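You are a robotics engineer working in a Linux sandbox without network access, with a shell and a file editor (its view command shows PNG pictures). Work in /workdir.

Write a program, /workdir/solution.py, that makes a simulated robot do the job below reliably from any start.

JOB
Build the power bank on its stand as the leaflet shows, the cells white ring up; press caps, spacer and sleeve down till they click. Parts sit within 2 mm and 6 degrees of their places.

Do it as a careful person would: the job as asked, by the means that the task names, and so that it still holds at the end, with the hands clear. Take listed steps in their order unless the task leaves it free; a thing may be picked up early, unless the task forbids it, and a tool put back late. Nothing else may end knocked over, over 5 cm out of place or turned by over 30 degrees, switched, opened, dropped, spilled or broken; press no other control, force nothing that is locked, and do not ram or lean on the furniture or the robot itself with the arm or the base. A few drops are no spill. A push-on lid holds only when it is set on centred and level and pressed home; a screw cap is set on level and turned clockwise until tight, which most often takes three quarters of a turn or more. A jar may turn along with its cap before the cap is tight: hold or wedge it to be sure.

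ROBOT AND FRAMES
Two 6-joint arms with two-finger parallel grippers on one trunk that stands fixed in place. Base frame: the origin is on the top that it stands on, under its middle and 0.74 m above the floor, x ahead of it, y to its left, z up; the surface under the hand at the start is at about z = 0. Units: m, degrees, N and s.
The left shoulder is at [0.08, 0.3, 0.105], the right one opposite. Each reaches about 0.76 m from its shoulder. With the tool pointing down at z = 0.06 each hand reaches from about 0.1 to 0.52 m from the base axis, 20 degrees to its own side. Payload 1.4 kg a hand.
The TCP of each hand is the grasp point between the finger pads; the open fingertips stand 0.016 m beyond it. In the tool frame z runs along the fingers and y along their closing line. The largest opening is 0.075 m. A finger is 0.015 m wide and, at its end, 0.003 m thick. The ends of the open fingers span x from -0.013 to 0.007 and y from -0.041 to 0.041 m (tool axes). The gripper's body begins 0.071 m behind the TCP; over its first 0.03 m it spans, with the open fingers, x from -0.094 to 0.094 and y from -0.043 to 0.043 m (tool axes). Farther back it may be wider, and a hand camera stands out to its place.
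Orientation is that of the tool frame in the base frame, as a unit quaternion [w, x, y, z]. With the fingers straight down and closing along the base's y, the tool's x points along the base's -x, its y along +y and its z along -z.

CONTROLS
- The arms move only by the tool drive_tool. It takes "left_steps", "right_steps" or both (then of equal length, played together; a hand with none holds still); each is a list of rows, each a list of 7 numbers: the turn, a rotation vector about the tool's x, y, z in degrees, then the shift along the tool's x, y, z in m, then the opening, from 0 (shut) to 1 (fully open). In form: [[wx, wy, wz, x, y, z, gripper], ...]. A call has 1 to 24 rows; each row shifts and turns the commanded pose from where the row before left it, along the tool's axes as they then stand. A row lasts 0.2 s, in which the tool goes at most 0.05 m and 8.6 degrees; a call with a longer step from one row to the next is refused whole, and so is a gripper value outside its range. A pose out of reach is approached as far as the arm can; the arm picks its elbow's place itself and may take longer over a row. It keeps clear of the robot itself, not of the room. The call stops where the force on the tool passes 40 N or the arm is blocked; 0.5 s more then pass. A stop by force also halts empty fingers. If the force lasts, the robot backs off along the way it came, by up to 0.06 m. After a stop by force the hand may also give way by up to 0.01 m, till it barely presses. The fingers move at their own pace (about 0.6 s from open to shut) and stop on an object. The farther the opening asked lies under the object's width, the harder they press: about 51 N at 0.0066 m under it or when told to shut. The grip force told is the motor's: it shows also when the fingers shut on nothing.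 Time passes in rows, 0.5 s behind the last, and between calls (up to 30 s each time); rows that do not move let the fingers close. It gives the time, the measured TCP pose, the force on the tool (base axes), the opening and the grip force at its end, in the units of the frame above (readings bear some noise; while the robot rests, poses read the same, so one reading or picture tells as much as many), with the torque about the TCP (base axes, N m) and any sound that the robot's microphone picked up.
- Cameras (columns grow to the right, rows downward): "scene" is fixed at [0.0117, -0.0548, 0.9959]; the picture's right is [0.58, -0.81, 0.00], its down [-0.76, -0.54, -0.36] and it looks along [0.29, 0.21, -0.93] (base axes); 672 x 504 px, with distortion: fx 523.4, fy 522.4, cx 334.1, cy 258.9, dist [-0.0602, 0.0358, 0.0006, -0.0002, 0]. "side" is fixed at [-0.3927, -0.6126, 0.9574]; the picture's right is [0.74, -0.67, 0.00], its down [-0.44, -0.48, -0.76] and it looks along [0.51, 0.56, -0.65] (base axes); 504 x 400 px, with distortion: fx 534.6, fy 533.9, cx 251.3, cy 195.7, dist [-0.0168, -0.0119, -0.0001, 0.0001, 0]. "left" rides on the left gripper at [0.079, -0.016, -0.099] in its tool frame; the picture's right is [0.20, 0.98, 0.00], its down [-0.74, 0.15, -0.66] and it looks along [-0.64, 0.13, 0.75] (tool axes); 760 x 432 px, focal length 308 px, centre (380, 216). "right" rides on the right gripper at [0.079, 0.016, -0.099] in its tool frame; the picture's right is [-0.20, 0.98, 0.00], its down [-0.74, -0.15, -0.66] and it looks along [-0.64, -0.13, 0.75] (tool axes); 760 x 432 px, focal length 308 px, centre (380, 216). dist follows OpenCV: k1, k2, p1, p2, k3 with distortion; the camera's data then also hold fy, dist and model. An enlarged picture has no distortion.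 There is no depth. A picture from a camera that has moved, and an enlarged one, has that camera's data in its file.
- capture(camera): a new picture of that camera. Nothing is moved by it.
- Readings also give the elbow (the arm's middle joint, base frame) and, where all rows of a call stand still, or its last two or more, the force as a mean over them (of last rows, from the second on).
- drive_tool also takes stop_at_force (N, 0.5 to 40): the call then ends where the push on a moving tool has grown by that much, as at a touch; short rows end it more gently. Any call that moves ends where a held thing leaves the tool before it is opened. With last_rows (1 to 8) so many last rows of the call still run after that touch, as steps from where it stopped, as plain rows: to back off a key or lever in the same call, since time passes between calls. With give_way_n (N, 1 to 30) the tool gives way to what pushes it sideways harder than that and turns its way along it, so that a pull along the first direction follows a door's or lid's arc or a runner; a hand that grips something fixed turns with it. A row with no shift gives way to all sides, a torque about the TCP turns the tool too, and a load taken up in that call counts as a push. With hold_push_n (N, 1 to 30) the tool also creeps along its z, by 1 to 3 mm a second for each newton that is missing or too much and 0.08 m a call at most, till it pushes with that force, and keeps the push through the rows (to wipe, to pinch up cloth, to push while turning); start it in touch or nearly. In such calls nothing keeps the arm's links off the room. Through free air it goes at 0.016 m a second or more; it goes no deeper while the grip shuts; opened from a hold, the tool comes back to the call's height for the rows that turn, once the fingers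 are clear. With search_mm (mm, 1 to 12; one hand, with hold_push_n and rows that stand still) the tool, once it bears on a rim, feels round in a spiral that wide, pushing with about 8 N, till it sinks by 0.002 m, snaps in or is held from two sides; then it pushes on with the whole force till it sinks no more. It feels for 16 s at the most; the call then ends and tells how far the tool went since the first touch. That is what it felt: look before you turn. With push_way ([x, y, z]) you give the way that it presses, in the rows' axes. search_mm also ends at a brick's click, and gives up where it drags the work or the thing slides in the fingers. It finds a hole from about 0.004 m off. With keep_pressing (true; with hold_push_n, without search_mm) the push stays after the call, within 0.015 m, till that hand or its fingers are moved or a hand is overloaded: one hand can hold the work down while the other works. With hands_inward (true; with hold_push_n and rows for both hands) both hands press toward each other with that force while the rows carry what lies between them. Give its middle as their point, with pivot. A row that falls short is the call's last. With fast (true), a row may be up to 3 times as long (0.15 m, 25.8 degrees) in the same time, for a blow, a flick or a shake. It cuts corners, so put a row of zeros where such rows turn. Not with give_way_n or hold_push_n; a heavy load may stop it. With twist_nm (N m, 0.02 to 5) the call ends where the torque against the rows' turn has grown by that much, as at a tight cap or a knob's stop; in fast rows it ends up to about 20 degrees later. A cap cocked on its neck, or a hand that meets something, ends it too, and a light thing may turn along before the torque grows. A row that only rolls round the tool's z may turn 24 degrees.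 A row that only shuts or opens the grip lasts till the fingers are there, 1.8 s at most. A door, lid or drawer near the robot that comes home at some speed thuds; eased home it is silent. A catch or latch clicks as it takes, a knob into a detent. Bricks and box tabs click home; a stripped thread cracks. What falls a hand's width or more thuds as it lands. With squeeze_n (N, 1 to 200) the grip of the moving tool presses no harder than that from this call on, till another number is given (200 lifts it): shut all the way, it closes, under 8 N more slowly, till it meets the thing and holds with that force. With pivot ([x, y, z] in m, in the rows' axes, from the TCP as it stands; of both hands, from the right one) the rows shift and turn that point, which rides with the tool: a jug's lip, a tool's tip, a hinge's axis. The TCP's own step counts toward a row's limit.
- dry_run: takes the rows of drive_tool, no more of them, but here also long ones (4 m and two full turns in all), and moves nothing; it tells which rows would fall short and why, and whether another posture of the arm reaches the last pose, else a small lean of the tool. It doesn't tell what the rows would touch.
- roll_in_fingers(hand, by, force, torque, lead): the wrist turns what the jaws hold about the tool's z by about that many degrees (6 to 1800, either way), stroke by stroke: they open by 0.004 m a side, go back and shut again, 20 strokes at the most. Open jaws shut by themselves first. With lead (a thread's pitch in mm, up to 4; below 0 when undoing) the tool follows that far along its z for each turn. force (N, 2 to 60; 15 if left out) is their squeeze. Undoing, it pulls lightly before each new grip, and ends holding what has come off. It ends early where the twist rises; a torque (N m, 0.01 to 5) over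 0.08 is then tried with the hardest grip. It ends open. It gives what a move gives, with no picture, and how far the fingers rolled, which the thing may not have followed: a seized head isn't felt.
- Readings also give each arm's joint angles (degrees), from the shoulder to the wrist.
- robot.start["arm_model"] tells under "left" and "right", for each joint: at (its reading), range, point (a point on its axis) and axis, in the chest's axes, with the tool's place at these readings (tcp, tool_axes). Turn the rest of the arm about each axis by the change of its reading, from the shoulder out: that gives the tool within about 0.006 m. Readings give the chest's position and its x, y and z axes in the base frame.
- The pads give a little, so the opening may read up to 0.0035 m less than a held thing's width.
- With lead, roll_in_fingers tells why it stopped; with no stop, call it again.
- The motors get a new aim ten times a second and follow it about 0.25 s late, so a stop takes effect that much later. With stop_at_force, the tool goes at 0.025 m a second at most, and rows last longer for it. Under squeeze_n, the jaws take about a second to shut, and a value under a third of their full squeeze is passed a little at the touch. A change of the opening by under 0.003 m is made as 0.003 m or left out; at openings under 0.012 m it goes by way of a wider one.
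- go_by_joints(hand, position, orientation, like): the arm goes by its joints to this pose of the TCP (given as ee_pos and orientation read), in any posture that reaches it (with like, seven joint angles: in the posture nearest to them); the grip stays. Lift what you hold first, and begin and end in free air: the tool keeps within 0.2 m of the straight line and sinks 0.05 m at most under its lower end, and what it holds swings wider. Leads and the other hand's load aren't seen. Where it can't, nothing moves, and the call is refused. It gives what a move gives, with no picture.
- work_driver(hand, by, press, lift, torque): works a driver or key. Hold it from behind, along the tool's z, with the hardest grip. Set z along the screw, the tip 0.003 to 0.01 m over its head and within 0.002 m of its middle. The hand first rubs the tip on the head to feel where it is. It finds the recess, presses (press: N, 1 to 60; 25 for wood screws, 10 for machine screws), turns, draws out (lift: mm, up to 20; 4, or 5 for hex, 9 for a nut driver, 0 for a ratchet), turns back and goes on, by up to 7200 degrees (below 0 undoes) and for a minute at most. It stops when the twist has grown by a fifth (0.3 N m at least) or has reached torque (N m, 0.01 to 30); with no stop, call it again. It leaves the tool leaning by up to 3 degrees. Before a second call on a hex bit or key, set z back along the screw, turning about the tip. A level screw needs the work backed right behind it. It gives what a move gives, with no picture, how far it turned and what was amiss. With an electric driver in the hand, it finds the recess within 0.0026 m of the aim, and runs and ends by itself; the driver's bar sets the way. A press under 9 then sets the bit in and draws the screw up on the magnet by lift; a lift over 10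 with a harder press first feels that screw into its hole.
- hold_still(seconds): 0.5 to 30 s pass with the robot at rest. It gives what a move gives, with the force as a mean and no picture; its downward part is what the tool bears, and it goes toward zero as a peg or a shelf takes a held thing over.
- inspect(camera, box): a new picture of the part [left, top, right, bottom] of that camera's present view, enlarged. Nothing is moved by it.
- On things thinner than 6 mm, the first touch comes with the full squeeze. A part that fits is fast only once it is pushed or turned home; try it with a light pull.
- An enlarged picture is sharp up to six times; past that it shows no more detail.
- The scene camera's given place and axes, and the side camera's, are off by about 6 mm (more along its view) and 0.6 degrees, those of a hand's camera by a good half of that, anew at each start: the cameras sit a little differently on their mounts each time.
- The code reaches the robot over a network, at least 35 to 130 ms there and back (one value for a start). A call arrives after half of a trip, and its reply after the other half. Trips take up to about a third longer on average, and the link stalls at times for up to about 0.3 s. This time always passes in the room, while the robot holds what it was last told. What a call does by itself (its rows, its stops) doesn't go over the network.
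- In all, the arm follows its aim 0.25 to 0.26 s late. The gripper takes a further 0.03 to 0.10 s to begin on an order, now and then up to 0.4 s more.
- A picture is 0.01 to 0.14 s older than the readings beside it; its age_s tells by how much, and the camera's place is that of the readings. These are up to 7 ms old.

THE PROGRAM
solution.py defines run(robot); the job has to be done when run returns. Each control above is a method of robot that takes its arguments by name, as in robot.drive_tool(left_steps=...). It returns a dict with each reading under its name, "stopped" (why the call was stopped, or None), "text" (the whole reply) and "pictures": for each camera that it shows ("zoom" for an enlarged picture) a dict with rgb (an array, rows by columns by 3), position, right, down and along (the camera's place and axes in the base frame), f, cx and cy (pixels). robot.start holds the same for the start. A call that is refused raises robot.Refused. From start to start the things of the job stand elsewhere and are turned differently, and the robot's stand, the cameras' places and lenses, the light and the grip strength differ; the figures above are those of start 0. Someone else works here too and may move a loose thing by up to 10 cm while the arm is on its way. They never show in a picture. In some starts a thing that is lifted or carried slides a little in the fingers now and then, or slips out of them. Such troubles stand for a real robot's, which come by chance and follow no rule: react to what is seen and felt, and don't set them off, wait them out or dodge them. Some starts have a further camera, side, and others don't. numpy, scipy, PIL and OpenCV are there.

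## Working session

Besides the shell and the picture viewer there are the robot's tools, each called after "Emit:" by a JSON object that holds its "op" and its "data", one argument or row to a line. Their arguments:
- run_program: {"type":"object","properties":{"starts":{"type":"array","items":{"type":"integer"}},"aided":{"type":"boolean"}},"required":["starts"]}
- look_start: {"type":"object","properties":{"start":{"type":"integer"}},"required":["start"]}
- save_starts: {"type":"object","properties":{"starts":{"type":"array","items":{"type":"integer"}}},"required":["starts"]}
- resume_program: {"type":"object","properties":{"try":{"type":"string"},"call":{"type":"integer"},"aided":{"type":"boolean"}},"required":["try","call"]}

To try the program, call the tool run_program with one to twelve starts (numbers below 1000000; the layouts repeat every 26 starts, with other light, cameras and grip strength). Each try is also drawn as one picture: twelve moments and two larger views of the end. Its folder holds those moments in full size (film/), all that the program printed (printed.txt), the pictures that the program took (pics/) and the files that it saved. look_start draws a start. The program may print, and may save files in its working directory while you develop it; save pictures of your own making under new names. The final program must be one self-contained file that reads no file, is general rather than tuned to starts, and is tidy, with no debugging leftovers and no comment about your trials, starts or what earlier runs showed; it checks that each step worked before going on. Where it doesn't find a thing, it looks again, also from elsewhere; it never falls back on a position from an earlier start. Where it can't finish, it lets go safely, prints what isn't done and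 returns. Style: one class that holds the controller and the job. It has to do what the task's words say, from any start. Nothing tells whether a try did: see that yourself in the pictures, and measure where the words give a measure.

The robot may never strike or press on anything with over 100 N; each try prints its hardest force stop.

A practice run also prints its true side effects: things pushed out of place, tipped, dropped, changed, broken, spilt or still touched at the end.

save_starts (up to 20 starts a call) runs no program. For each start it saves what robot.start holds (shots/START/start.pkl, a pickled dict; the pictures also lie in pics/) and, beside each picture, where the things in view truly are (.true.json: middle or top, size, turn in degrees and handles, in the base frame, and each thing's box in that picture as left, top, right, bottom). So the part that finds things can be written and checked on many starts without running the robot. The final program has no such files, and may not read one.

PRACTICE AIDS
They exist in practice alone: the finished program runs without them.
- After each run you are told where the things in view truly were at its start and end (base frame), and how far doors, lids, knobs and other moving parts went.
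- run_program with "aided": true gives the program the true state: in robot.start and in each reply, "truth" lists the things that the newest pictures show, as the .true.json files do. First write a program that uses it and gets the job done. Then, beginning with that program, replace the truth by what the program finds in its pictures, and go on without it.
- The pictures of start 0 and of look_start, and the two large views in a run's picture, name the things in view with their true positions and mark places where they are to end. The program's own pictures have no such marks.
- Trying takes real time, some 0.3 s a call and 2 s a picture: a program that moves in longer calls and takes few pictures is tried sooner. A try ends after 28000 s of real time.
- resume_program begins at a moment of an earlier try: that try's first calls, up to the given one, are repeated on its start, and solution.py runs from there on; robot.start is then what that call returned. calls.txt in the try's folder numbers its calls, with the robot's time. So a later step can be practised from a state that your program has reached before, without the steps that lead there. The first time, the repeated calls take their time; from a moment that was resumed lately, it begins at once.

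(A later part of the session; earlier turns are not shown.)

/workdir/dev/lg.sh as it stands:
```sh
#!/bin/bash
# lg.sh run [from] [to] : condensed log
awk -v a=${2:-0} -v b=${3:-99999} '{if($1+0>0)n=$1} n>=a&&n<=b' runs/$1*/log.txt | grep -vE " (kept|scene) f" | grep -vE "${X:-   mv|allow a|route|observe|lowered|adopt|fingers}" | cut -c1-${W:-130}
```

Emit:
{"op": "run_program", "data": {
  "starts": [3,7,10,21],
  "aided": true
}}

```text
start 3: the program ran to its end; ended at 504 s after 333 calls; force stops 0; side effects: bank cell0 is still touched; picture: runs/033_start3/film.png
truly, at the start (base frame, m): steel assembly stand middle [0.344, 0.017, 0.009], turned 171.0 degrees; copper contact plate middle [0.31, 0.269, 0.015], turned -64.0 degrees; purple round cell middle [0.209, -0.342, 0.033], turned 149.0 degrees; purple round cell middle [0.22, -0.251, 0.033], turned -8.0 degrees; purple round cell middle [0.238, -0.086, 0.033], turned 64.0 degrees; purple round cell middle [0.517, -0.208, 0.033], turned 88.0 degrees; purple round cell middle [0.46, -0.06, 0.033], turned 162.0 degrees; red cell bridge middle [0.254, 0.128, 0.008], turned 10.0 degrees; green charger board middle [0.41, 0.319, 0.018], turned -64.0 degrees; black foot cap middle [0.259, 0.244, 0.018], turned -64.0 degrees; white cell spacer middle [0.114, 0.006, 0.011], turned 109.0 degrees; blue metal sleeve middle [0.421, -0.2, 0.043], turned -84.0 degrees; grey top cap middle [0.128, -0.16, 0.004], turned -98.0 degrees; orange dust cap middle [0.408, -0.288, 0.005], turned 164.0 degrees; orange dust cap middle [0.235, 0.036, 0.005], turned -135.0 degrees; long parts board middle [0.335, 0.282, 0.007], turned -64.0 degrees
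truly, at the end (base frame, m): steel assembly stand middle [0.344, 0.017, 0.009], turned 171.0 degrees; copper contact plate middle [0.344, 0.017, 0.021], turned -9.0 degrees; purple round cell middle [0.359, 0.062, 0.106], turned 54.0 degrees; purple round cell middle [0.323, 0.02, 0.055], turned 147.0 degrees; purple round cell middle [0.302, 0.023, 0.055], turned 69.0 degrees; purple round cell middle [0.385, 0.01, 0.055], turned 77.0 degrees; purple round cell middle [0.344, 0.017, 0.055], turned -165.0 degrees; red cell bridge middle [0.254, 0.128, 0.008], turned 10.0 degrees; green charger board middle [0.41, 0.319, 0.018], turned -64.0 degrees; black foot cap middle [0.344, 0.017, 0.019], turned -9.0 degrees; white cell spacer middle [0.344, 0.017, 0.032], turned 171.0 degrees; blue metal sleeve middle [0.421, -0.2, 0.043], turned -84.0 degrees; grey top cap middle [0.128, -0.16, 0.004], turned -98.0 degrees; orange dust cap middle [0.408, -0.288, 0.005], turned 164.0 degrees; orange dust cap middle [0.235, 0.036, 0.005], turned -135.0 degrees; long parts board middle [0.335, 0.282, 0.007], turned -64.0 degrees
cell: the cell does not go in
cell: the cell sits badly in the fingers
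cell: the cell sits badly in the fingers
cell: the cell sits badly in the fingers
cell: the cell sits badly in the fingers
cell: the cell sits badly in the fingers
cell: the cell sits badly in the fingers
cell: the cell sits badly in the fingers
the cell could not be fitted

start 7: the program ran to its end; ended at 765 s after 454 calls; force stops 0; side effects: none; picture: runs/033_start7/film.png
truly, at the start (base frame, m): steel assembly stand middle [0.318, 0.161, 0.009], turned -81.0 degrees; copper contact plate middle [0.313, 0.38, 0.015], turned -100.0 degrees; purple round cell middle [0.403, 0.179, 0.033], turned 179.0 degrees; purple round cell middle [0.423, -0.139, 0.033], turned -53.0 degrees; purple round cell middle [0.296, 0.011, 0.033], turned -2.0 degrees; purple round cell middle [0.207, 0.113, 0.033], turned -73.0 degrees; purple round cell middle [0.188, 0.162, 0.033], turned 14.0 degrees; red cell bridge middle [0.368, 0.37, 0.013], turned -100.0 degrees; green charger board middle [0.423, 0.36, 0.018], turned -100.0 degrees; black foot cap middle [0.258, 0.389, 0.018], turned -100.0 degrees; white cell spacer middle [0.195, -0.037, 0.011], turned -93.0 degrees; blue metal sleeve middle [0.456, 0.192, 0.043], turned -101.0 degrees; grey top cap middle [0.149, -0.167, 0.004], turned -111.0 degrees; orange dust cap middle [0.25, -0.141, 0.005], turned -69.0 degrees; orange dust cap middle [0.099, 0.118, 0.005], turned -65.0 degrees; long parts board middle [0.341, 0.375, 0.007], turned -100.0 degrees
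truly, at the end (base frame, m): steel assembly stand middle [0.318, 0.161, 0.009], turned -81.0 degrees; copper contact plate middle [0.319, 0.161, 0.021], turned 99.0 degrees; purple round cell middle [0.315, 0.182, 0.055], turned -143.0 degrees; purple round cell middle [0.318, 0.161, 0.055], turned -82.0 degrees; purple round cell middle [0.322, 0.14, 0.055], turned -152.0 degrees; purple round cell middle [0.325, 0.12, 0.055], turned -64.0 degrees; red cell bridge middle [0.318, 0.161, 0.087], turned 99.0 degrees; green charger board middle [0.319, 0.161, 0.095], turned 99.0 degrees; black foot cap middle [0.318, 0.161, 0.019], turned 99.0 degrees; white cell spacer middle [0.318, 0.161, 0.032], turned -81.0 degrees; blue metal sleeve middle [0.318, 0.161, 0.062], turned 99.0 degrees; grey top cap middle [0.318, 0.161, 0.105], turned -81.0 degrees; orange dust cap middle [0.323, 0.135, 0.108], turned -81.0 degrees; orange dust cap middle [0.314, 0.187, 0.108], turned 99.0 degrees; long parts board middle [0.341, 0.375, 0.007], turned -100.0 degrees; teal phone back middle [0.324, -0.39, 0.031], turned -90.0 degrees

start 10: the program ran to its end; ended at 689 s after 468 calls; force stops 1, the hardest at 40 N; side effects: none; picture: runs/033_start10/film.png
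truly, at the start (base frame, m): steel assembly stand middle [0.262, 0.122, 0.009], turned -85.0 degrees; copper contact plate middle [0.302, 0.368, 0.015], turned -53.0 degrees; purple round cell middle [0.118, 0.03, 0.033], turned -153.0 degrees; purple round cell middle [0.18, 0.074, 0.033], turned -110.0 degrees; purple round cell middle [0.182, 0.208, 0.033], turned 80.0 degrees; purple round cell middle [0.174, -0.012, 0.033], turned -126.0 degrees; purple round cell middle [0.453, 0.039, 0.033], turned -120.0 degrees; red cell bridge middle [0.405, 0.158, 0.008], turned 144.0 degrees; green charger board middle [0.392, 0.434, 0.018], turned -53.0 degrees; black foot cap middle [0.257, 0.334, 0.018], turned -53.0 degrees; white cell spacer middle [0.113, -0.132, 0.011], turned 118.0 degrees; blue metal sleeve middle [0.464, -0.068, 0.043], turned -90.0 degrees; grey top cap middle [0.224, -0.12, 0.004], turned 56.0 degrees; orange dust cap middle [0.231, -0.035, 0.005], turned -17.0 degrees; orange dust cap middle [0.411, -0.184, 0.005], turned -3.0 degrees; teal phone back middle [0.324, -0.39, 0.031], turned -90.0 degrees
truly, at the end (base frame, m): steel assembly stand middle [0.258, 0.123, 0.009], turned -85.0 degrees; copper contact plate middle [0.258, 0.123, 0.021], turned 95.0 degrees; purple round cell middle [0.26, 0.103, 0.055], turned -114.0 degrees; purple round cell middle [0.262, 0.082, 0.055], turned 165.0 degrees; purple round cell middle [0.256, 0.144, 0.055], turned -19.0 degrees; purple round cell middle [0.258, 0.123, 0.055], turned 151.0 degrees; purple round cell middle [0.255, 0.165, 0.055], turned 81.0 degrees; red cell bridge middle [0.258, 0.123, 0.087], turned 95.0 degrees; green charger board middle [0.258, 0.123, 0.095], turned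 95.0 degrees; black foot cap middle [0.258, 0.123, 0.019], turned 95.0 degrees; white cell spacer middle [0.258, 0.123, 0.032], turned 95.0 degrees; blue metal sleeve middle [0.258, 0.123, 0.062], turned -85.0 degrees; grey top cap middle [0.258, 0.123, 0.105], turned 95.0 degrees; orange dust cap middle [0.231, -0.035, 0.005], turned -17.0 degrees; orange dust cap middle [0.411, -0.184, 0.005], turned -3.0 degrees; long parts board middle [0.324, 0.384, 0.007], turned -53.0 degrees
top cap: the left arm was stopped: stopped in row 2 (left hand): the force on the tool passed its limit at 40 N (the readings are from after the stop); the commanded pose is now the measured one
top cap: the left arm was stopped: stopped in row 1 (left hand): the held thing left the tool; the commanded pose is now the measured one
top cap: no top cap is at hand
top cap: no top cap is at hand
top cap: no top cap is at hand
top cap: no top cap is at hand
top cap: no top cap is at hand
top cap: no top cap is at hand
the top cap could not be fitted

start 21: the program ran to its end; ended at 672 s after 446 calls; force stops 1, the hardest at 40 N; side effects: bank dust0 is still touched; picture: runs/033_start21/film.png
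truly, at the start (base frame, m): steel assembly stand middle [0.232, 0.281, 0.009], turned 172.0 degrees; copper contact plate middle [0.298, 0.466, 0.015], turned -100.0 degrees; purple round cell middle [0.054, 0.069, 0.033], turned 85.0 degrees; purple round cell middle [0.1, -0.079, 0.033], turned 6.0 degrees; purple round cell middle [0.367, 0.304, 0.033], turned 6.0 degrees; purple round cell middle [0.489, 0.0, 0.033], turned -167.0 degrees; purple round cell middle [0.422, 0.188, 0.033], turned -131.0 degrees; red cell bridge middle [0.427, 0.295, 0.008], turned 70.0 degrees; green charger board middle [0.408, 0.448, 0.018], turned -100.0 degrees; black foot cap middle [0.243, 0.476, 0.018], turned -100.0 degrees; white cell spacer middle [0.157, 0.092, 0.011], turned -6.0 degrees; blue metal sleeve middle [0.424, 0.026, 0.043], turned -83.0 degrees; grey top cap middle [0.44, 0.168, 0.004], turned 47.0 degrees; orange dust cap middle [0.18, 0.135, 0.005], turned 46.0 degrees; orange dust cap middle [0.241, -0.032, 0.005], turned -23.0 degrees; teal phone back middle [0.324, -0.29, 0.031], turned -90.0 degrees
truly, at the end (base frame, m): steel assembly stand middle [0.232, 0.281, 0.009], turned 172.0 degrees; copper contact plate middle [0.232, 0.282, 0.021], turned 172.0 degrees; purple round cell middle [0.252, 0.279, 0.055], turned 76.0 degrees; purple round cell middle [0.211, 0.284, 0.055], turned -4.0 degrees; purple round cell middle [0.273, 0.276, 0.055], turned -4.0 degrees; purple round cell middle [0.19, 0.287, 0.055], turned 153.0 degrees; purple round cell middle [0.232, 0.281, 0.055], turned -155.0 degrees; red cell bridge middle [0.231, 0.281, 0.087], turned -7.0 degrees; green charger board middle [0.231, 0.281, 0.095], turned 172.0 degrees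; black foot cap middle [0.232, 0.281, 0.019], turned 172.0 degrees; white cell spacer middle [0.232, 0.281, 0.032], turned -8.0 degrees; blue metal sleeve middle [0.232, 0.281, 0.062], turned -7.0 degrees; grey top cap middle [0.232, 0.281, 0.105], turned 173.0 degrees; orange dust cap middle [0.247, 0.213, 0.151], turned -8.0 degrees; orange dust cap middle [0.241, -0.032, 0.005], turned -23.0 degrees; black cell holder middle [0.354, 0.055, 0.008], turned -90.0 degrees
spacer: the spacer sits badly in the fingers
spacer: the spacer sits badly in the fingers
cell: the left arm was stopped: stopped in row 17 (left hand): the force on the tool passed its limit at 40 N (the readings are from after the stop); the commanded pose is now the measured one
dust cap: the dust cap sits badly in the fingers
dust cap: the dust cap sits badly in the fingers
dust cap: the dust cap sits badly in the fingers
dust cap: the dust cap sits badly in the fingers
dust cap: the dust cap sits badly in the fingers
dust cap: the dust cap sits badly in the fingers
dust cap: the dust cap sits badly in the fingers
dust cap: the dust cap sits badly in the fingers
the dust cap could not be fitted
```

```bash
cd /workdir; dev/lg.sh 033_start7 | grep -vE "press |SNAP" | cut -c1-110
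```

```text
36 PLAN foot cap [248 394 13] left lean 0 z 19 cost 0.0 seat 0/-1
46 width foot cap 28.70
54 align foot cap [0.98 -2.95 -0.00 -0.28 -0.04 -0.39] 3.42
56 align foot cap [1.58 1.77 -0.00 0.40 -0.69 -0.05] 2.40
58 align foot cap [-0.29 -0.16 -0.00 -0.06 -0.20 -0.06] 0.36
59 misfit foot cap [-0.4 -0.1 4.5 -0.0 -0.3 -0.2] F [1.2]
60 misfit foot cap [0.2 -0.1 2.9 -0.1 -0.3 -0.2] F [3.1]
61 misfit foot cap [0.4 0.4 3.4 -0.0 -0.3 -0.1] F [3.1]
64 checked foot cap True
   TEXT heard: snap
77 fitted foot cap True 1
   TRUE foot cap [-0.0 0.0 19.0] [0.014, 0.024] yaw 0.0 tilt 0
77 PLAN plate [303 385 13] left lean 0 z 15 cost 0.0 seat 0/-1
84 width plate 21.00
90 align plate [1.34 -0.81 -0.00 0.00 -0.27 -0.00] 1.57
92 align plate [0.12 0.20 -0.00 0.41 0.24 -0.01] 0.24
93 misfit plate [0.2 0.5 9.1 0.7 -0.1 0.2] F [1.4]
94 misfit plate [0.5 0.1 8.5 0.4 0.2 0.1] F [3.9]
95 misfit plate [0.5 0.7 9.1 0.6 0.2 0.1] F [3.9]
98 misfit plate [0.3 0.2 1.6 0.3 0.1 -0.1] F []
98 checked plate True
98 fitted plate True 0
   TRUE plate [0.2 1.0 21.0] [0.019, 0.022] yaw 0.0 tilt 0
98 PLAN spacer [192 -36 -0] left lean 0 z 26 cost 0.1 seat 0/-1
104 width spacer 21.70
109 align spacer [0.29 0.37 -0.00 0.11 -0.03 -0.34] 0.72
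111 align spacer [-0.37 0.00 -0.00 0.30 0.19 0.51] 0.57
112 misfit spacer [0.6 -0.5 2.3 -0.2 0.3 0.5] F [1.9]
113 misfit spacer [0.3 -0.1 2.5 -0.2 0.2 0.5] F [1.9]
   TEXT heard: snap
122 misfit spacer [0.1 -0.1 0.8 -0.1 0.3 0.2] F []
122 checked spacer True
122 fitted spacer True 1
   TRUE spacer [-0.0 0.0 32.0] [0.021, 0.043] yaw 0.0 tilt 0
122 PLAN cell [181 163 0] left lean 0 z 66 cost 0.0 seat -42/-1
128 width cell 17.50
134 align cell [2.92 -1.72 0.00 0.18 -0.12 -0.48] 3.39
136 align cell [-0.96 0.83 0.00 0.17 -0.04 1.97] 1.27
138 align cell [0.55 -0.50 0.00 -0.15 -0.35 1.57] 0.75
139 misfit cell [0.2 -0.8 13.9 -0.9 0.5 1.6] F [-1.3]
140 misfit cell [0.2 -0.5 13.8 -0.9 0.4 1.6] F [-1.3]
144 misfit cell [0.6 0.0 -0.1 -0.0 -0.1 0.0] F []
144 checked cell True
144 fitted cell True 0
   TRUE cell [41.6 0.5 55.0] [0.022, 0.087] yaw 15.0 tilt 0
144 PLAN cell [201 115 0] left lean 0 z 66 cost 0.0 seat -21/-1
150 width cell 17.10
159 align cell [-2.48 -1.14 0.00 -0.42 0.58 -0.53] 2.73
161 align cell [0.21 -1.13 0.00 -0.47 0.79 -5.23] 1.15
163 align cell [-0.35 -0.09 0.00 -0.39 1.02 -6.20] 0.37
164 misfit cell [-0.4 -0.6 14.6 -1.2 1.6 -6.1] F [0.8]
165 misfit cell [-0.2 -0.1 14.9 -1.2 1.5 -6.1] F [0.8]
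169 misfit cell [0.7 0.2 0.1 0.0 -0.1 -0.0] F []
169 checked cell True
169 fitted cell True 0
   TRUE cell [21.4 0.7 55.0] [0.022, 0.087] yaw -72.0 tilt 0
   TRUE cell [41.6 0.5 55.0] [0.022, 0.087] yaw 17.0 tilt 0
169 PLAN cell [293 14 0] left lean 0 z 66 cost 0.1 seat 0/-1
175 width cell 17.50
181 align cell [-1.41 0.04 0.00 0.22 0.24 -0.18] 1.41
183 align cell [-0.03 0.09 0.00 -0.01 -0.06 -1.89] 0.09
184 misfit cell [-0.2 -0.7 15.5 -0.8 0.4 -1.8] F [0.2]
185 misfit cell [-0.8 -1.2 10.0 -1.6 1.1 -1.9] F [-1.7]
186 misfit cell [-0.1 -0.1 11.0 -1.3 0.9 -1.9] F [-1.7]
190 misfit cell [1.1 0.2 -0.1 0.1 -0.3 -0.0] F []
190 checked cell True
190 fitted cell True 0
   TRUE cell [-0.0 0.0 55.0] [0.022, 0.087] yaw 0.0 tilt 0
   TRUE cell [21.4 0.7 55.0] [0.022, 0.087] yaw -71.0 tilt 0
   TRUE cell [41.6 0.5 55.0] [0.022, 0.087] yaw 17.0 tilt 0
190 PLAN cell [397 184 0] left lean 0 z 66 cost 0.3 seat 21/-1
196 width cell 17.50
205 align cell [-1.32 -1.54 0.00 -0.20 0.29 -0.29] 2.03
207 align cell [1.45 -0.73 -0.00 -0.60 -0.47 -3.65] 1.62
209 align cell [0.90 0.45 -0.00 -0.32 -0.27 -3.25] 1.01
211 align cell [0.38 -0.12 -0.00 -0.22 -0.14 -1.76] 0.39
212 misfit cell [0.2 -0.9 15.9 -1.0 0.4 -1.8] F [-1.1]
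213 misfit cell [0.1 -1.6 13.2 -1.4 0.7 -1.8] F [-0.1]
214 misfit cell [0.3 -0.1 13.9 -1.1 0.6 -1.7] F [-0.1]
218 misfit cell [0.9 0.1 -0.1 0.3 -0.2 0.0] F []
218 checked cell True
218 fitted cell True 0
   TRUE cell [-21.2 0.3 55.0] [0.022, 0.087] yaw -61.0 tilt 0
   TRUE cell [-0.0 0.0 55.0] [0.022, 0.087] yaw -1.0 tilt 0
   TRUE cell [21.2 -0.3 55.0] [0.022, 0.087] yaw -71.0 tilt 0
   TRUE cell [42.6 0.3 55.0] [0.022, 0.087] yaw 17.0 tilt 0
218 PLAN cell [422 -135 -0] right lean 0 z 66 cost 6.3 spot [140 -20 0]
226 width cell 17.50
235 PLAN cell [141 -22 0] left lean 0 z 66 cost 0.0 seat 42/-1
242 width cell 17.10
252 align cell [-0.58 -2.25 -0.00 -0.35 0.32 -0.12] 2.32
254 align cell [1.64 -1.22 -0.00 -0.63 -0.27 -3.57] 2.04
256 align cell [0.39 -0.29 -0.00 -0.46 0.03 -3.52] 0.48
257 misfit cell [0.7 -1.0 15.1 -1.4 0.5 -3.5] F [-0.4]
258 misfit cell [0.9 -0.2 15.9 -1.2 0.5 -3.5] F [-0.4]
262 misfit cell [0.8 0.0 -0.4 0.0 -0.2 -0.0] F []
262 checked cell True
262 fitted cell True 0
   TRUE cell [-21.2 0.3 55.0] [0.022, 0.087] yaw -62.0 tilt 0
   TRUE cell [-42.4 0.6 55.0] [0.022, 0.087] yaw 7.0 tilt 0
   TRUE cell [-0.0 0.0 55.0] [0.022, 0.087] yaw -1.0 tilt 0
   TRUE cell [21.2 -0.3 55.0] [0.022, 0.087] yaw -71.0 tilt 0
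   TRUE cell [42.6 0.3 55.0] [0.022, 0.087] yaw 17.0 tilt 0
262 PLAN bridge [360 378 3] left lean 0 z 20 cost 0.0 seat 0/-1
276 width bridge 25.20
282 align bridge [3.43 -0.33 0.00 0.54 -0.25 -0.88] 3.59
284 align bridge [1.61 -1.22 0.00 0.34 0.06 -0.05] 2.04
286 align bridge [0.25 -0.42 -0.00 0.30 0.12 0.28] 0.70
287 misfit bridge [0.6 -0.1 1.4 -0.4 0.8 0.3] F [0.1]
288 misfit bridge [0.5 -0.1 1.5 -0.5 0.9 0.3] F [0.1]
291 misfit bridge [0.5 -0.2 0.1 -0.6 0.2 0.1] F []
291 checked bridge True
291 fitted bridge True 0
   TRUE bridge [-0.0 0.0 87.0] [0.079, 0.094] yaw 0.0 tilt 0
291 PLAN board [416 369 13] left lean 0 z 15 cost 0.1 seat 0/-1
302 width board 18.50
309 align board [0.95 -3.23 -0.00 0.15 0.18 -0.61] 3.86
311 align board [0.14 0.16 -0.00 0.60 -0.13 -0.08] 0.27
312 misfit board [0.4 -0.2 2.8 0.3 0.2 -0.2] F [-0.2]
313 misfit board [-0.2 0.1 2.6 0.5 0.3 0.0] F [-0.2]
316 misfit board [-0.4 -0.1 1.2 -0.2 1.7 -0.0] F []
316 checked board True
316 fitted board True 0
   TRUE board [0.2 1.0 95.0] [0.09, 0.1] yaw 0.0 tilt 0
316 PLAN sleeve [450 200 -0] left lean 10 z 48 cost 0.8 seat 0/-1
323 width sleeve 29.00
333 align sleeve [1.13 0.71 -0.00 0.22 -0.12 -0.10] 1.38
335 align sleeve [0.72 -0.55 0.00 -0.05 -0.08 -0.22] 1.02
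337 align sleeve [-0.66 0.64 -0.00 0.26 0.28 -0.28] 1.10
339 align sleeve [-0.32 -0.02 0.00 0.12 0.19 0.10] 0.34
340 misfit sleeve [0.0 -0.7 64.9 -0.9 0.8 0.1] F [-1.1]
341 misfit sleeve [-0.1 -0.4 65.1 -0.8 0.8 0.1] F [-1.1]
   TEXT heard: snap
350 misfit sleeve [0.6 0.5 -0.3 0.3 -0.2 -0.0] F []
350 checked sleeve True
350 fitted sleeve True 1
   TRUE sleeve [-0.0 0.0 62.0] [0.019, 0.105] yaw 0.0 tilt 0
350 PLAN top cap [150 -167 0] left lean 20 z 20 cost 3.0 seat 0/-1
356 width top cap 28.70
362 align top cap [-0.72 -0.30 0.00 -0.23 0.21 -0.17] 0.85
364 align top cap [-0.65 -0.90 0.00 -0.34 0.26 0.21] 1.26
366 align top cap [0.09 0.37 0.00 -0.19 0.03 0.25] 0.58
367 misfit top cap [0.0 0.2 1.4 -0.6 0.3 0.3] F [0.3]
368 misfit top cap [0.7 0.5 1.8 -0.5 0.3 0.3] F [0.3]
371 misfit top cap [1.1 0.5 1.1 -0.3 -0.1 0.1] F []
371 checked top cap True
   TEXT heard: snap
382 misfit top cap [0.4 0.0 -0.3 -0.5 -0.1 0.0] F []
382 fitted top cap True 1
   TRUE top cap [-0.0 0.0 105.0] [0.101, 0.109] yaw 0.0 tilt 0
382 PLAN dust cap [94 119 0] left lean -10 z 21 cost 0.7 seat 26/1
389 width dust cap 10.90
395 align dust cap [-1.44 0.96 -0.00 -0.20 -0.72 -0.46] 1.76
397 align dust cap [-0.97 0.93 -0.00 0.22 -0.54 -0.57] 1.40
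399 align dust cap [0.77 -0.12 0.00 0.28 -0.94 -0.21] 0.78
400 misfit dust cap [0.5 -0.0 3.0 0.7 -1.0 -0.2] F [0.3]
401 misfit dust cap [0.5 -0.0 1.3 1.1 -1.1 -0.2] F [2.2]
402 misfit dust cap [0.8 0.1 1.4 1.0 -0.9 -0.2] F [2.2]
405 misfit dust cap [0.7 0.1 -0.3 -0.0 0.5 0.0] F []
405 checked dust cap True
   TEXT heard: snap
416 misfit dust cap [0.8 0.2 -2.0 0.0 1.1 -0.3] F []
416 fitted dust cap True 1
   TRUE dust cap [-26.3 0.1 108.0] [0.104, 0.113] yaw 0.0 tilt 0
416 PLAN dust cap [251 -139 -0] left lean 10 z 21 cost 2.5 seat -26/-1
425 width dust cap 10.90
430 align dust cap [-3.68 -0.77 -0.00 -0.41 0.79 -0.22] 3.77
432 align dust cap [-0.48 0.65 0.00 0.10 -0.26 -0.31] 0.84
434 align dust cap [0.23 -0.35 -0.00 -0.08 -0.37 0.14] 0.43
435 misfit dust cap [0.5 -0.6 2.2 -0.6 -0.1 0.1] F [0.1]
436 misfit dust cap [0.5 -0.2 1.6 -0.8 0.1 0.1] F [0.1]
439 misfit dust cap [0.9 0.4 0.0 0.3 0.0 -0.1] F []
439 checked dust cap True
   TEXT heard: snap
453 misfit dust cap [1.1 0.3 -1.4 0.4 -0.1 0.2] F []
453 fitted dust cap True 1
   TRUE dust cap [26.5 0.9 108.0] [0.104, 0.113] yaw 0.0 tilt 0
   TRUE dust cap [-26.3 0.1 108.0] [0.104, 0.113] yaw 0.0 tilt 0
```

View /workdir/runs/033_start7/film.png

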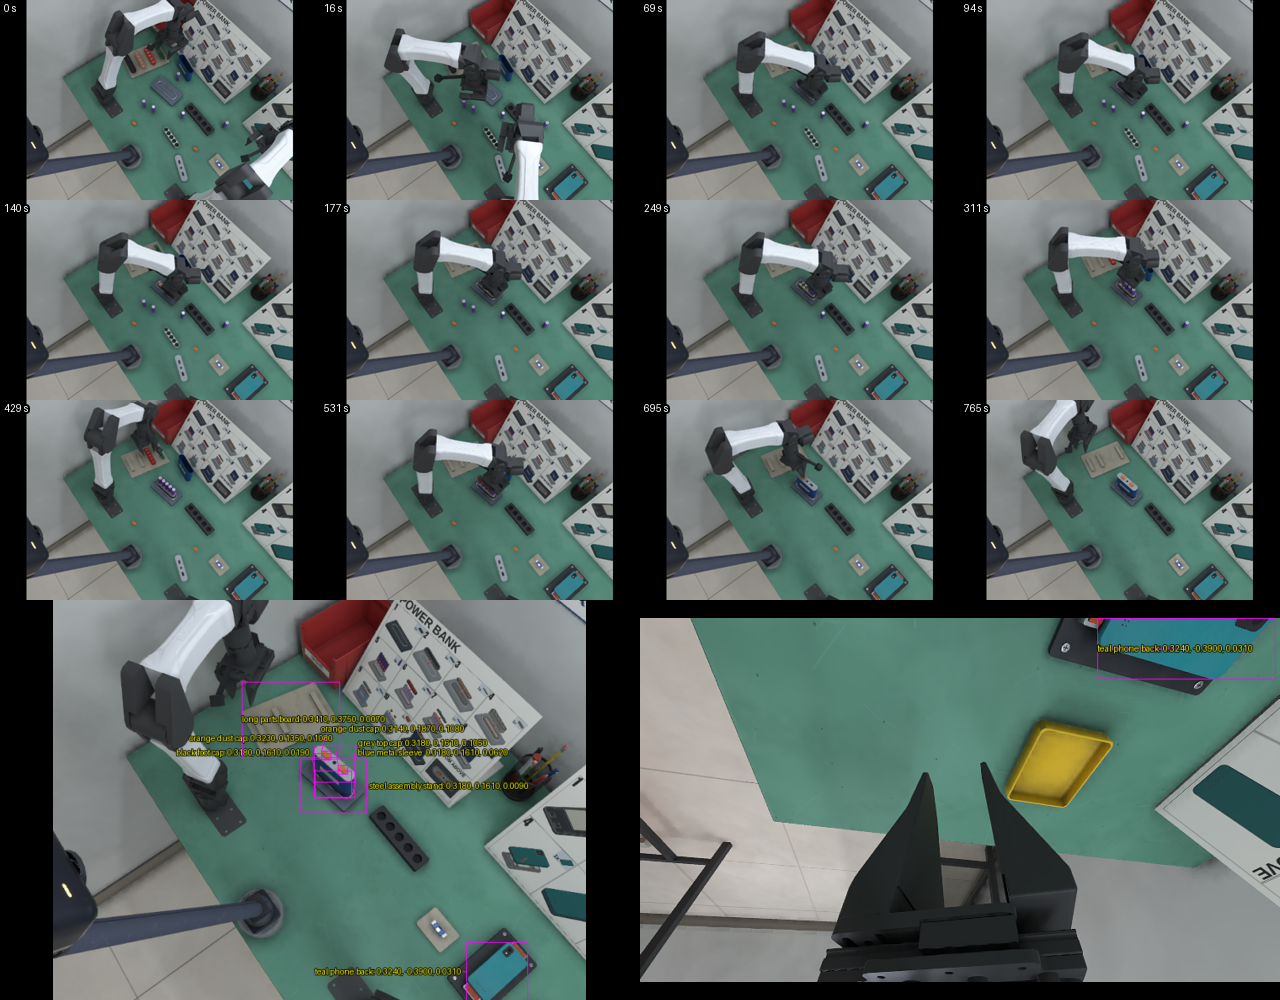

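```bash
cd /workdir; dev/lg.sh 033_start3 | grep -E "PLAN|TROUBLE|fitted|TEXT" | cut -c1-110; X="allow a|route" dev/lg.sh 033_start3 262 318 | cut -c1-140
```

```text
36 PLAN foot cap [257 242 13] left lean 0 z 19 cost 0.3 seat 0/-1
   TEXT heard: snap
73 fitted foot cap True 1
73 PLAN plate [308 266 13] left lean 0 z 15 cost 0.3 seat 0/-1
98 fitted plate True 0
98 PLAN spacer [108 5 0] left lean 0 z 26 cost 0.3 seat 0/-1
   TEXT heard: snap
125 fitted spacer True 1
125 PLAN cell [231 -89 -0] right lean -10 z 66 cost 0.7 seat 42/1
147 fitted cell True 0
147 PLAN cell [211 -255 0] right lean -10 z 66 cost 2.3 seat 21/1
171 fitted cell True 0
171 PLAN cell [454 -66 -0] right lean -20 z 65 cost 4.1 seat 0/1
191 fitted cell True 0
191 PLAN cell [509 -215 -0] right lean 20 z 65 cost 6.6 seat -42/-1
214 fitted cell True 0
214 PLAN cell [198 -346 0] right lean 10 z 66 cost 7.4 seat -21/-1
291 TROUBLE the cell does not go in
262    mv r 8 t420 d [0.0 2.1 0.0 0.0 0.0 0.0] miss [-0.10 -0.98 0.20 -0.30 -0.30 -0.10] F [-1.5 -2.3 2.6]
262 misfit cell [3.0 -0.6 21.4 -0.5 0.2 4.3] F [2.6]
263 misfit cell [3.0 -0.6 21.4 -0.5 0.2 4.3] F [2.8]
264 misfit cell [2.3 -0.2 21.6 -0.6 0.2 4.4] F [4.0]
265 misfit cell [1.6 0.0 21.0 -0.8 0.3 4.5] F [4.5]
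266 misfit cell [2.7 -0.3 20.7 -0.7 0.4 4.3] F [5.9]
267 misfit cell [1.9 -0.2 20.8 -1.0 0.5 4.4] F [7.3]
268 misfit cell [1.9 -0.2 20.8 -1.0 0.5 4.4] F [8.6]
269 observe cell right f505 NO m0.32 s0.38 [-0.2 -0.1 0.2 -0.2 -0.1 0.0]
269 observe cell right f505 NO m0.61 s0.39 [-1.5 -0.2 -6.3 -0.9 -3.5 0.1]
269 observe spacer right f505 NO m0.47 s0.07 [-1.6 0.5 -1.3 -0.2 0.0 -0.1]
269 observe stand right f505 OK m0.90 s0.18 [-0.2 0.5 -1.4 0.1 -0.3 -0.0]
269 observe cell right f505 NO None
269 observe cell right f505 OK m0.78 s0.51 [0.3 0.2 0.1 -0.1 0.3 0.0]
269 misfit cell [2.4 0.2 21.9 -0.8 0.4 4.4] F [8.6]
270    mv r 4 t426 d [-0.0 0.3 -3.1 2.9 0.0 -0.0] miss [0.00 -0.05 0.22 -0.17 -0.10 0.00] F [-1.8 -1.5 -2.0]
271    mv r 3 t428 d [0.4 0.1 -2.4 3.1 -0.8 5.1] miss [-0.01 -0.06 0.19 -0.74 0.31 -0.27] F [-1.0 -2.7 -1.4]
272 observe cell right f307 NO m0.53 s0.51 [-1.0 -0.1 0.0 0.1 0.5 -0.0]
272 observe cell right f307 NO m0.56 s0.52 [-0.1 -0.3 3.5 -0.8 -4.5 0.0]
273    mv r 5 t430 d [-5.1 -13.9 15.9 -3.3 0.7 -5.1] miss [-0.55 -0.23 -0.25 -0.24 0.79 -0.33] F [1.4 3.0 0.3]
274 observe cell right f307 OK m0.80 s0.68 [-0.4 -0.2 -3.4 -0.5 -3.2 0.0]
275    mv r 7 t432 d [3.8 16.5 -20.7 7.7 1.5 4.4] miss [0.36 0.63 -0.34 0.36 0.13 0.38] F [2.7 3.6 1.4]
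276 observe spacer right f307 NO m0.43 s0.23 [-5.8 7.8 -1.3 0.5 0.2 0.4]
276 observe stand right f307 OK m0.87 s0.23 [-0.4 -0.3 1.1 -0.1 -0.0 -0.1]
276 observe cell right f307 NO None
276 observe cell right f307 OK m0.93 s0.64 [0.3 0.1 0.6 -0.0 0.1 0.0]
277    mv r 15 t436 d [-0.4 -2.8 6.7 -5.9 -0.1 -0.4] miss [0.07 -0.30 0.78 -0.34 0.32 -0.12] F [0.2 0.3 -0.1]
278 observe cell right f523 NO m0.26 s0.50 [0.2 0.1 -0.2 -0.2 -0.3 -0.0]
278 observe cell right f523 NO m0.42 s0.53 [1.4 -0.1 -3.6 -0.4 -1.9 0.0]
278 observe spacer right f523 NO m0.45 s0.11 [0.8 1.6 0.5 0.2 -0.1 -0.4]
278 observe stand right f523 OK m0.72 s0.24 [-0.3 -0.3 -0.7 0.0 -0.2 0.1]
278 observe cell right f523 OK m0.89 s0.64 [0.2 0.0 0.1 -0.3 0.1 -0.0]
278 observe cell right f523 NO m0.94 s0.12 [-0.0 0.2 0.0 -0.0 -0.0 0.0]
278 align cell [-2.12 -0.84 0.00 0.11 0.23 0.19] 2.28
279    mv r 13 t440 d [0.0 0.0 0.0 0.0 -0.6 2.1] miss [0.00 0.00 -0.10 0.10 -0.20 0.03] F [-0.4 -0.9 -1.1]
280 observe cell right f523 NO m0.28 s0.52 [0.1 0.1 -0.4 -0.2 -0.4 0.0]
280 observe cell right f523 NO m0.41 s0.54 [1.0 -0.0 -3.4 -0.5 -1.7 0.0]
280 observe spacer right f523 NO m0.43 s0.09 [1.3 0.7 0.4 -0.1 -0.1 -0.6]
280 observe stand right f523 OK m0.72 s0.22 [-0.7 0.0 0.2 0.0 -0.0 0.1]
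280 observe cell right f523 NO m0.94 s0.14 [0.0 0.2 0.0 -0.1 -0.0 0.0]
280 observe cell right f523 OK m0.91 s0.64 [-1.3 -0.0 0.1 0.0 -0.5 -0.1]
280 align cell [-0.59 -0.47 0.00 0.35 -0.43 -1.83] 0.75
281    mv r 13 t443 d [0.0 0.0 0.0 0.0 -0.1 0.7] miss [0.00 0.00 0.00 0.00 -0.15 -0.02] F [0.7 0.0 -0.3]
282 observe cell right f523 NO m0.28 s0.52 [0.1 0.2 -0.6 -0.1 -0.3 -0.0]
282 observe cell right f523 NO m0.35 s0.60 [-8.0 1.7 13.6 -0.7 1.7 -0.1]
282 observe spacer right f523 NO m0.46 s0.09 [0.2 0.6 0.0 -0.2 -0.0 -0.6]
282 observe stand right f523 OK m0.72 s0.21 [0.3 -0.0 -0.2 0.1 -0.2 -0.0]
282 observe cell right f523 NO m0.94 s0.14 [-0.0 0.1 0.0 0.0 0.0 0.0]
282 observe cell right f523 OK m0.96 s0.63 [-0.8 -0.0 0.0 0.1 -0.4 -0.0]
282 align cell [0.32 -0.51 0.00 0.39 -0.80 -2.49] 0.60
283    mv r 8 t446 d [0.0 2.0 0.0 0.0 0.0 0.0] miss [-0.10 -0.55 -0.20 0.10 0.00 0.00] F [-2.8 -3.2 1.3]
283 misfit cell [1.1 -0.8 19.7 0.2 -0.7 -2.6] F [1.3]
284 misfit cell [1.0 -0.8 18.9 0.1 -0.7 -2.6] F [2.0]
285 misfit cell [0.7 -0.8 19.4 -0.1 -0.7 -2.5] F [3.5]
286 misfit cell [1.6 -0.9 18.7 -0.1 -0.7 -2.6] F [5.3]
287 misfit cell [1.2 -0.8 18.9 -0.1 -0.5 -2.6] F [5.7]
288 misfit cell [0.6 -0.4 18.3 -0.3 -0.4 -2.5] F [7.1]
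289 misfit cell [0.6 -0.4 18.3 -0.3 -0.4 -2.5] F [8.1]
290 observe cell right f523 NO m0.28 s0.43 [0.2 0.1 -0.9 0.4 -0.1 -0.0]
290 observe cell right f523 NO m0.46 s0.45 [0.5 -0.0 -3.2 -0.5 -1.6 0.0]
290 observe spacer right f523 NO m0.44 s0.12 [-0.3 1.1 -0.4 0.0 -0.0 -0.2]
290 observe stand right f523 OK m0.85 s0.19 [0.1 0.4 -2.1 0.2 -0.3 -0.0]
290 observe cell right f523 NO None
290 observe cell right f523 OK m0.81 s0.61 [-1.0 -0.1 -0.3 0.0 -0.4 -0.1]
290 misfit cell [0.4 -0.2 20.2 -0.2 -0.6 -2.5] F [8.1]
291    mv r 4 t453 d [0.0 0.4 -3.6 3.2 0.0 0.0] miss [-0.10 0.38 -0.22 0.24 -0.10 -0.10] F [-1.7 -3.0 -2.9]
291 TROUBLE the cell does not go in
292    mv r 2 t454 d [-0.2 -0.4 -2.3 1.5 1.1 -2.7] miss [0.01 0.18 0.38 -0.25 0.16 0.49] F [-0.2 1.1 -1.9]
293 observe cell right f307 NO m0.62 s0.59 [-0.1 0.4 -2.5 -0.4 -1.9 -0.0]
293 observe cell right f307 NO m0.48 s0.48 [-0.4 0.4 11.7 -0.3 -0.2 -0.0]
294    mv r 5 t456 d [-5.2 -14.2 16.4 -4.1 0.8 -5.9] miss [0.32 0.13 -0.66 -0.02 0.13 0.08] F [2.4 2.0 0.7]
295 observe cell right f307 NO m0.76 s0.66 [1.0 -0.0 1.0 0.1 1.4 0.0]
295 observe cell right f307 NO m0.75 s0.70 [2.1 -0.1 0.3 -0.4 -2.7 0.0]
296    mv r 13 t459 d [9.1 26.3 -40.8 15.0 -1.7 9.6] miss [-0.46 0.12 0.22 0.20 0.30 -0.62] F [-0.3 0.5 0.1]
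297 observe cell right f307 NO m0.72 s0.65 [0.8 -0.1 1.2 0.1 1.4 0.0]
297 observe cell right f307 NO m0.72 s0.70 [2.9 -0.4 -1.1 -0.3 -2.1 0.0]
297 TROUBLE the cell sits badly in the fingers
298    mv r 4 t461 d [-3.7 -12.5 24.5 -10.8 0.3 -3.7] miss [-0.23 0.51 -0.82 0.05 0.36 -0.41] F [1.9 3.4 -0.1]
299 observe cell right f307 NO m0.68 s0.62 [1.3 -0.1 -3.5 -0.5 -1.9 0.0]
299 observe cell right f307 NO m0.50 s0.54 [2.9 -0.2 13.7 0.7 0.8 -0.0]
300    mv r 5 t463 d [-5.0 -14.6 17.6 -4.4 0.6 -5.0] miss [-0.01 0.15 -0.76 0.08 0.33 0.18] F [1.3 2.4 1.1]
301 observe cell right f307 NO m0.75 s0.65 [0.8 0.0 1.3 0.1 1.3 0.0]
301 observe cell right f307 NO m0.75 s0.65 [0.8 0.0 1.3 0.1 1.3 0.0]
302    mv r 13 t466 d [9.4 26.3 -40.7 14.9 -1.9 9.5] miss [-0.16 -0.28 1.32 0.60 0.40 -0.42] F [0.2 -0.1 0.1]
303 observe cell right f307 NO m0.69 s0.74 [1.3 -0.2 -3.3 -0.6 -2.0 0.0]
303 observe cell right f307 NO m0.77 s0.70 [3.1 -0.4 -1.6 -0.4 -2.0 0.0]
303 TROUBLE the cell sits badly in the fingers
304    mv r 7 t469 d [-4.0 -12.1 23.4 -11.2 0.2 -3.9] miss [0.17 0.31 -0.82 0.35 0.16 -0.01] F [2.0 2.4 0.3]
305 observe cell right f307 NO m0.70 s0.61 [1.7 -0.0 -3.5 -0.4 -2.2 0.0]
305 observe cell right f307 NO m0.48 s0.49 [2.3 -0.0 12.5 0.4 0.9 -0.0]
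306    mv r 5 t471 d [-5.4 -14.4 17.6 -4.7 0.8 -5.4] miss [0.09 -0.25 -0.36 -0.32 0.13 -0.12] F [1.3 2.5 0.6]
307 observe cell right f307 NO m0.74 s0.66 [2.0 0.0 0.6 0.0 -0.2 0.0]
307 observe cell right f307 NO m0.73 s0.69 [2.7 -0.1 0.1 -0.4 -3.1 0.0]
308    mv r 13 t474 d [9.3 26.7 -41.1 15.3 -1.7 9.8] miss [-0.36 0.22 0.32 0.20 0.10 -0.42] F [0.9 0.8 0.0]
309 observe cell right f307 NO m0.66 s0.74 [1.6 -0.0 -3.3 -0.5 -2.3 0.0]
309 observe cell right f307 NO m0.69 s0.71 [3.0 -0.3 -0.5 -0.5 -2.8 0.0]
309 TROUBLE the cell sits badly in the fingers
310    mv r 4 t476 d [-3.8 -12.6 24.4 -10.8 0.5 -3.9] miss [-0.03 -0.29 -0.02 0.15 0.16 0.29] F [1.8 2.2 0.7]
311 observe cell right f307 NO m0.71 s0.61 [1.9 -0.1 -3.6 -0.4 -2.2 0.0]
311 observe cell right f307 NO m0.56 s0.50 [2.4 -0.1 8.9 0.4 2.3 0.0]
312    mv r 4 t478 d [-5.2 -13.8 16.8 -4.5 0.8 -5.7] miss [-0.11 -0.45 -0.16 -0.42 0.13 -0.02] F [1.4 2.3 0.2]
313 observe cell right f307 NO m0.75 s0.67 [2.1 -0.0 0.3 -0.0 -0.6 0.0]
313 observe cell right f307 NO m0.72 s0.70 [2.4 -0.1 0.4 -0.4 -3.0 0.0]
314    mv r 13 t481 d [9.5 26.9 -41.3 15.4 -1.7 9.7] miss [-0.36 -0.58 1.62 -0.80 0.30 -0.62] F [0.0 -0.6 0.7]
315 observe cell right f307 NO m0.69 s0.73 [1.7 -0.1 -3.4 -0.5 -2.3 0.0]
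315 observe cell right f307 NO m0.74 s0.65 [0.9 -0.1 1.3 -0.0 2.9 0.0]
315 TROUBLE the cell sits badly in the fingers
316    mv r 4 t483 d [-3.8 -11.8 23.1 -9.8 0.3 -3.7] miss [0.07 -0.29 0.08 -0.05 0.16 -0.11] F [1.7 2.9 0.9]
317 observe cell right f307 NO m0.71 s0.60 [1.8 -0.1 -3.7 -0.4 -2.1 0.0]
317 observe cell right f307 NO m0.61 s0.53 [3.0 -0.2 7.5 -0.1 -1.7 0.0]
318    mv r 5 t485 d [-5.3 -13.8 16.7 -4.3 0.8 -5.3] miss [-0.41 0.35 -1.16 0.18 0.43 -0.42] F [2.2 1.7 1.0]
```

```bash
cd /workdir; X="allow a|route|   mv" dev/lg.sh 033_start3 214 262 | cut -c1-110 | head -60; python3 dev/show.py 033_start3 269,272,274,295 "cols=2,gamma=.7"
```

```text
214 observe spacer right f651 OK m0.89 s0.05 [-0.4 -0.3 0.0 -0.2 0.1 0.2]
214 observe stand right f651 OK m0.82 s0.09 [-0.4 -0.0 -0.1 -0.1 -0.1 -0.2]
214 observe cell right f651 OK m0.99 s0.61 [-0.1 0.0 -0.1 -0.1 -0.1 -0.0]
214 observe cell right f651 OK m1.00 s0.14 [-0.1 -0.0 0.1 0.0 -0.0 0.0]
214 observe cell right f651 OK m0.99 s0.73 [0.5 -0.2 -0.8 0.2 -0.2 0.0]
214 misfit cell [0.4 -0.2 0.3 0.2 -0.1 -0.0] F []
214 checked cell True
214 fitted cell True 0
   TRUE cell [21.2 0.3 55.0] [0.022, 0.087] yaw -24.0 tilt 0
   TRUE cell [42.4 0.6 55.0] [0.022, 0.087] yaw 78.0 tilt 0
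   TRUE cell [-41.6 0.5 55.0] [0.022, 0.087] yaw 87.0 tilt 0
   TRUE cell [0.0 0.0 55.0] [0.022, 0.087] yaw 26.0 tilt 0
SNAP cell4 214
214 PLAN cell [198 -346 0] right lean 10 z 66 cost 7.4 seat -21/-1
216 observe cell right f307 OK m0.99 s1.00 [0.4 2.1 -2.0 0.7 -0.3 -0.1]
218 observe cell right f968 OK m0.92 s1.00 [0.4 0.6 -0.7 0.3 0.2 0.0]
219 lowered [1.32 -1.69 -2.20 0.57 0.19 -0.41]
220 width cell 17.50
224 observe cell right f307 NO m0.61 s0.62 [0.2 0.1 -1.0 0.5 1.2 -0.0]
224 observe cell right f307 NO m0.45 s0.57 [1.0 0.1 13.1 0.9 -0.5 -0.0]
226 observe cell right f307 NO m0.75 s0.73 [1.3 -0.5 -1.3 0.1 0.5 0.1]
226 observe cell right f307 OK m0.81 s0.63 [-3.3 -0.0 5.1 1.2 11.4 -0.0]
228 observe spacer right f307 NO m0.44 s0.24 [-6.1 8.8 0.2 1.0 0.1 0.3]
228 observe stand right f307 OK m0.88 s0.24 [-0.7 -1.4 2.7 -0.3 0.1 -0.0]
228 observe cell right f307 OK m1.00 s0.47 [-0.1 0.1 0.7 -0.0 -0.0 -0.0]
228 observe cell right f307 OK m0.91 s0.66 [-0.1 0.1 -0.0 0.2 0.2 0.1]
230 observe cell right f501 NO m0.31 s0.42 [0.5 -0.8 -0.5 0.1 0.3 0.1]
230 observe cell right f501 NO m0.46 s0.48 [1.7 -1.0 -8.8 -0.8 -3.9 0.1]
230 observe spacer right f501 NO m0.38 s0.12 [-0.1 2.0 0.3 0.2 -0.3 -0.1]
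230 observe stand right f501 OK m0.74 s0.25 [0.1 -1.0 -0.3 -0.0 -0.2 -0.1]
230 observe cell right f501 OK m0.89 s0.62 [1.5 -0.0 -0.1 -0.4 0.7 -0.0]
230 observe cell right f501 NO m0.93 s0.11 [-0.0 0.2 0.0 -0.1 -0.0 0.0]
230 align cell [-0.43 -1.66 0.00 -0.36 0.42 -0.04] 1.72
232 observe cell right f501 NO m0.51 s0.42 [0.6 -1.1 -0.9 -0.5 0.9 0.1]
232 observe cell right f501 NO m0.72 s0.49 [3.3 -1.5 -9.7 -1.1 -4.1 0.2]
232 observe spacer right f501 NO m0.45 s0.10 [1.0 0.8 0.6 0.0 -0.1 -0.6]
232 observe stand right f501 OK m0.72 s0.24 [-1.2 -0.2 0.7 -0.0 0.2 -0.1]
232 observe cell right f501 NO m0.93 s0.12 [-0.0 0.3 0.0 0.0 0.0 0.0]
232 observe cell right f501 OK m0.91 s0.62 [-0.1 -0.3 0.3 0.3 0.3 0.0]
232 align cell [0.75 -1.94 0.00 0.03 0.25 -1.66] 2.09
234 observe cell right f501 NO m0.25 s0.44 [0.1 -0.1 -0.0 1.0 -0.1 -0.1]
234 observe cell right f501 NO m0.40 s0.56 [-7.6 1.2 11.2 -0.6 -0.7 -0.1]
234 observe spacer right f501 NO m0.50 s0.08 [0.4 -0.0 -0.0 -0.0 0.1 -0.0]
234 observe stand right f501 OK m0.88 s0.20 [-0.5 1.1 -0.3 0.1 -0.2 -0.1]
234 observe cell right f501 NO None
234 observe cell right f501 OK m0.91 s0.62 [0.2 -0.1 0.2 -0.2 0.3 0.0]
234 align cell [0.74 0.48 0.00 0.85 0.36 -3.11] 0.89
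236 observe cell right f501 NO m0.26 s0.44 [0.2 -0.4 -0.1 0.4 0.1 0.0]
236 observe cell right f501 NO m0.29 s0.59 [-4.5 0.9 12.3 -0.7 -4.2 -0.0]
236 observe spacer right f501 NO m0.54 s0.11 [0.9 0.9 0.6 -0.1 0.1 -0.7]
236 observe stand right f501 OK m0.69 s0.24 [-0.6 -0.2 0.3 -0.1 0.1 -0.0]
236 observe cell right f501 NO None
236 observe cell right f501 OK m0.87 s0.62 [0.1 -0.0 0.3 -0.2 0.3 -0.0]
236 align cell [0.79 -0.08 0.00 0.56 0.41 -2.34] 0.80
237 misfit cell [1.1 -0.5 22.5 0.7 0.2 -2.4] F [1.4]
238 misfit cell [0.6 0.2 22.1 0.6 0.3 -2.3] F [3.3]
239 misfit cell [0.6 0.2 22.1 0.6 0.3 -2.3] F [3.8]
240 misfit cell [1.3 -0.2 21.7 0.4 0.4 -2.3] F [5.4]
241 misfit cell [1.3 -0.2 21.7 0.4 0.4 -2.3] F [6.8]
242 misfit cell [1.1 -0.6 20.9 0.1 0.5 -2.3] F [7.0]
```

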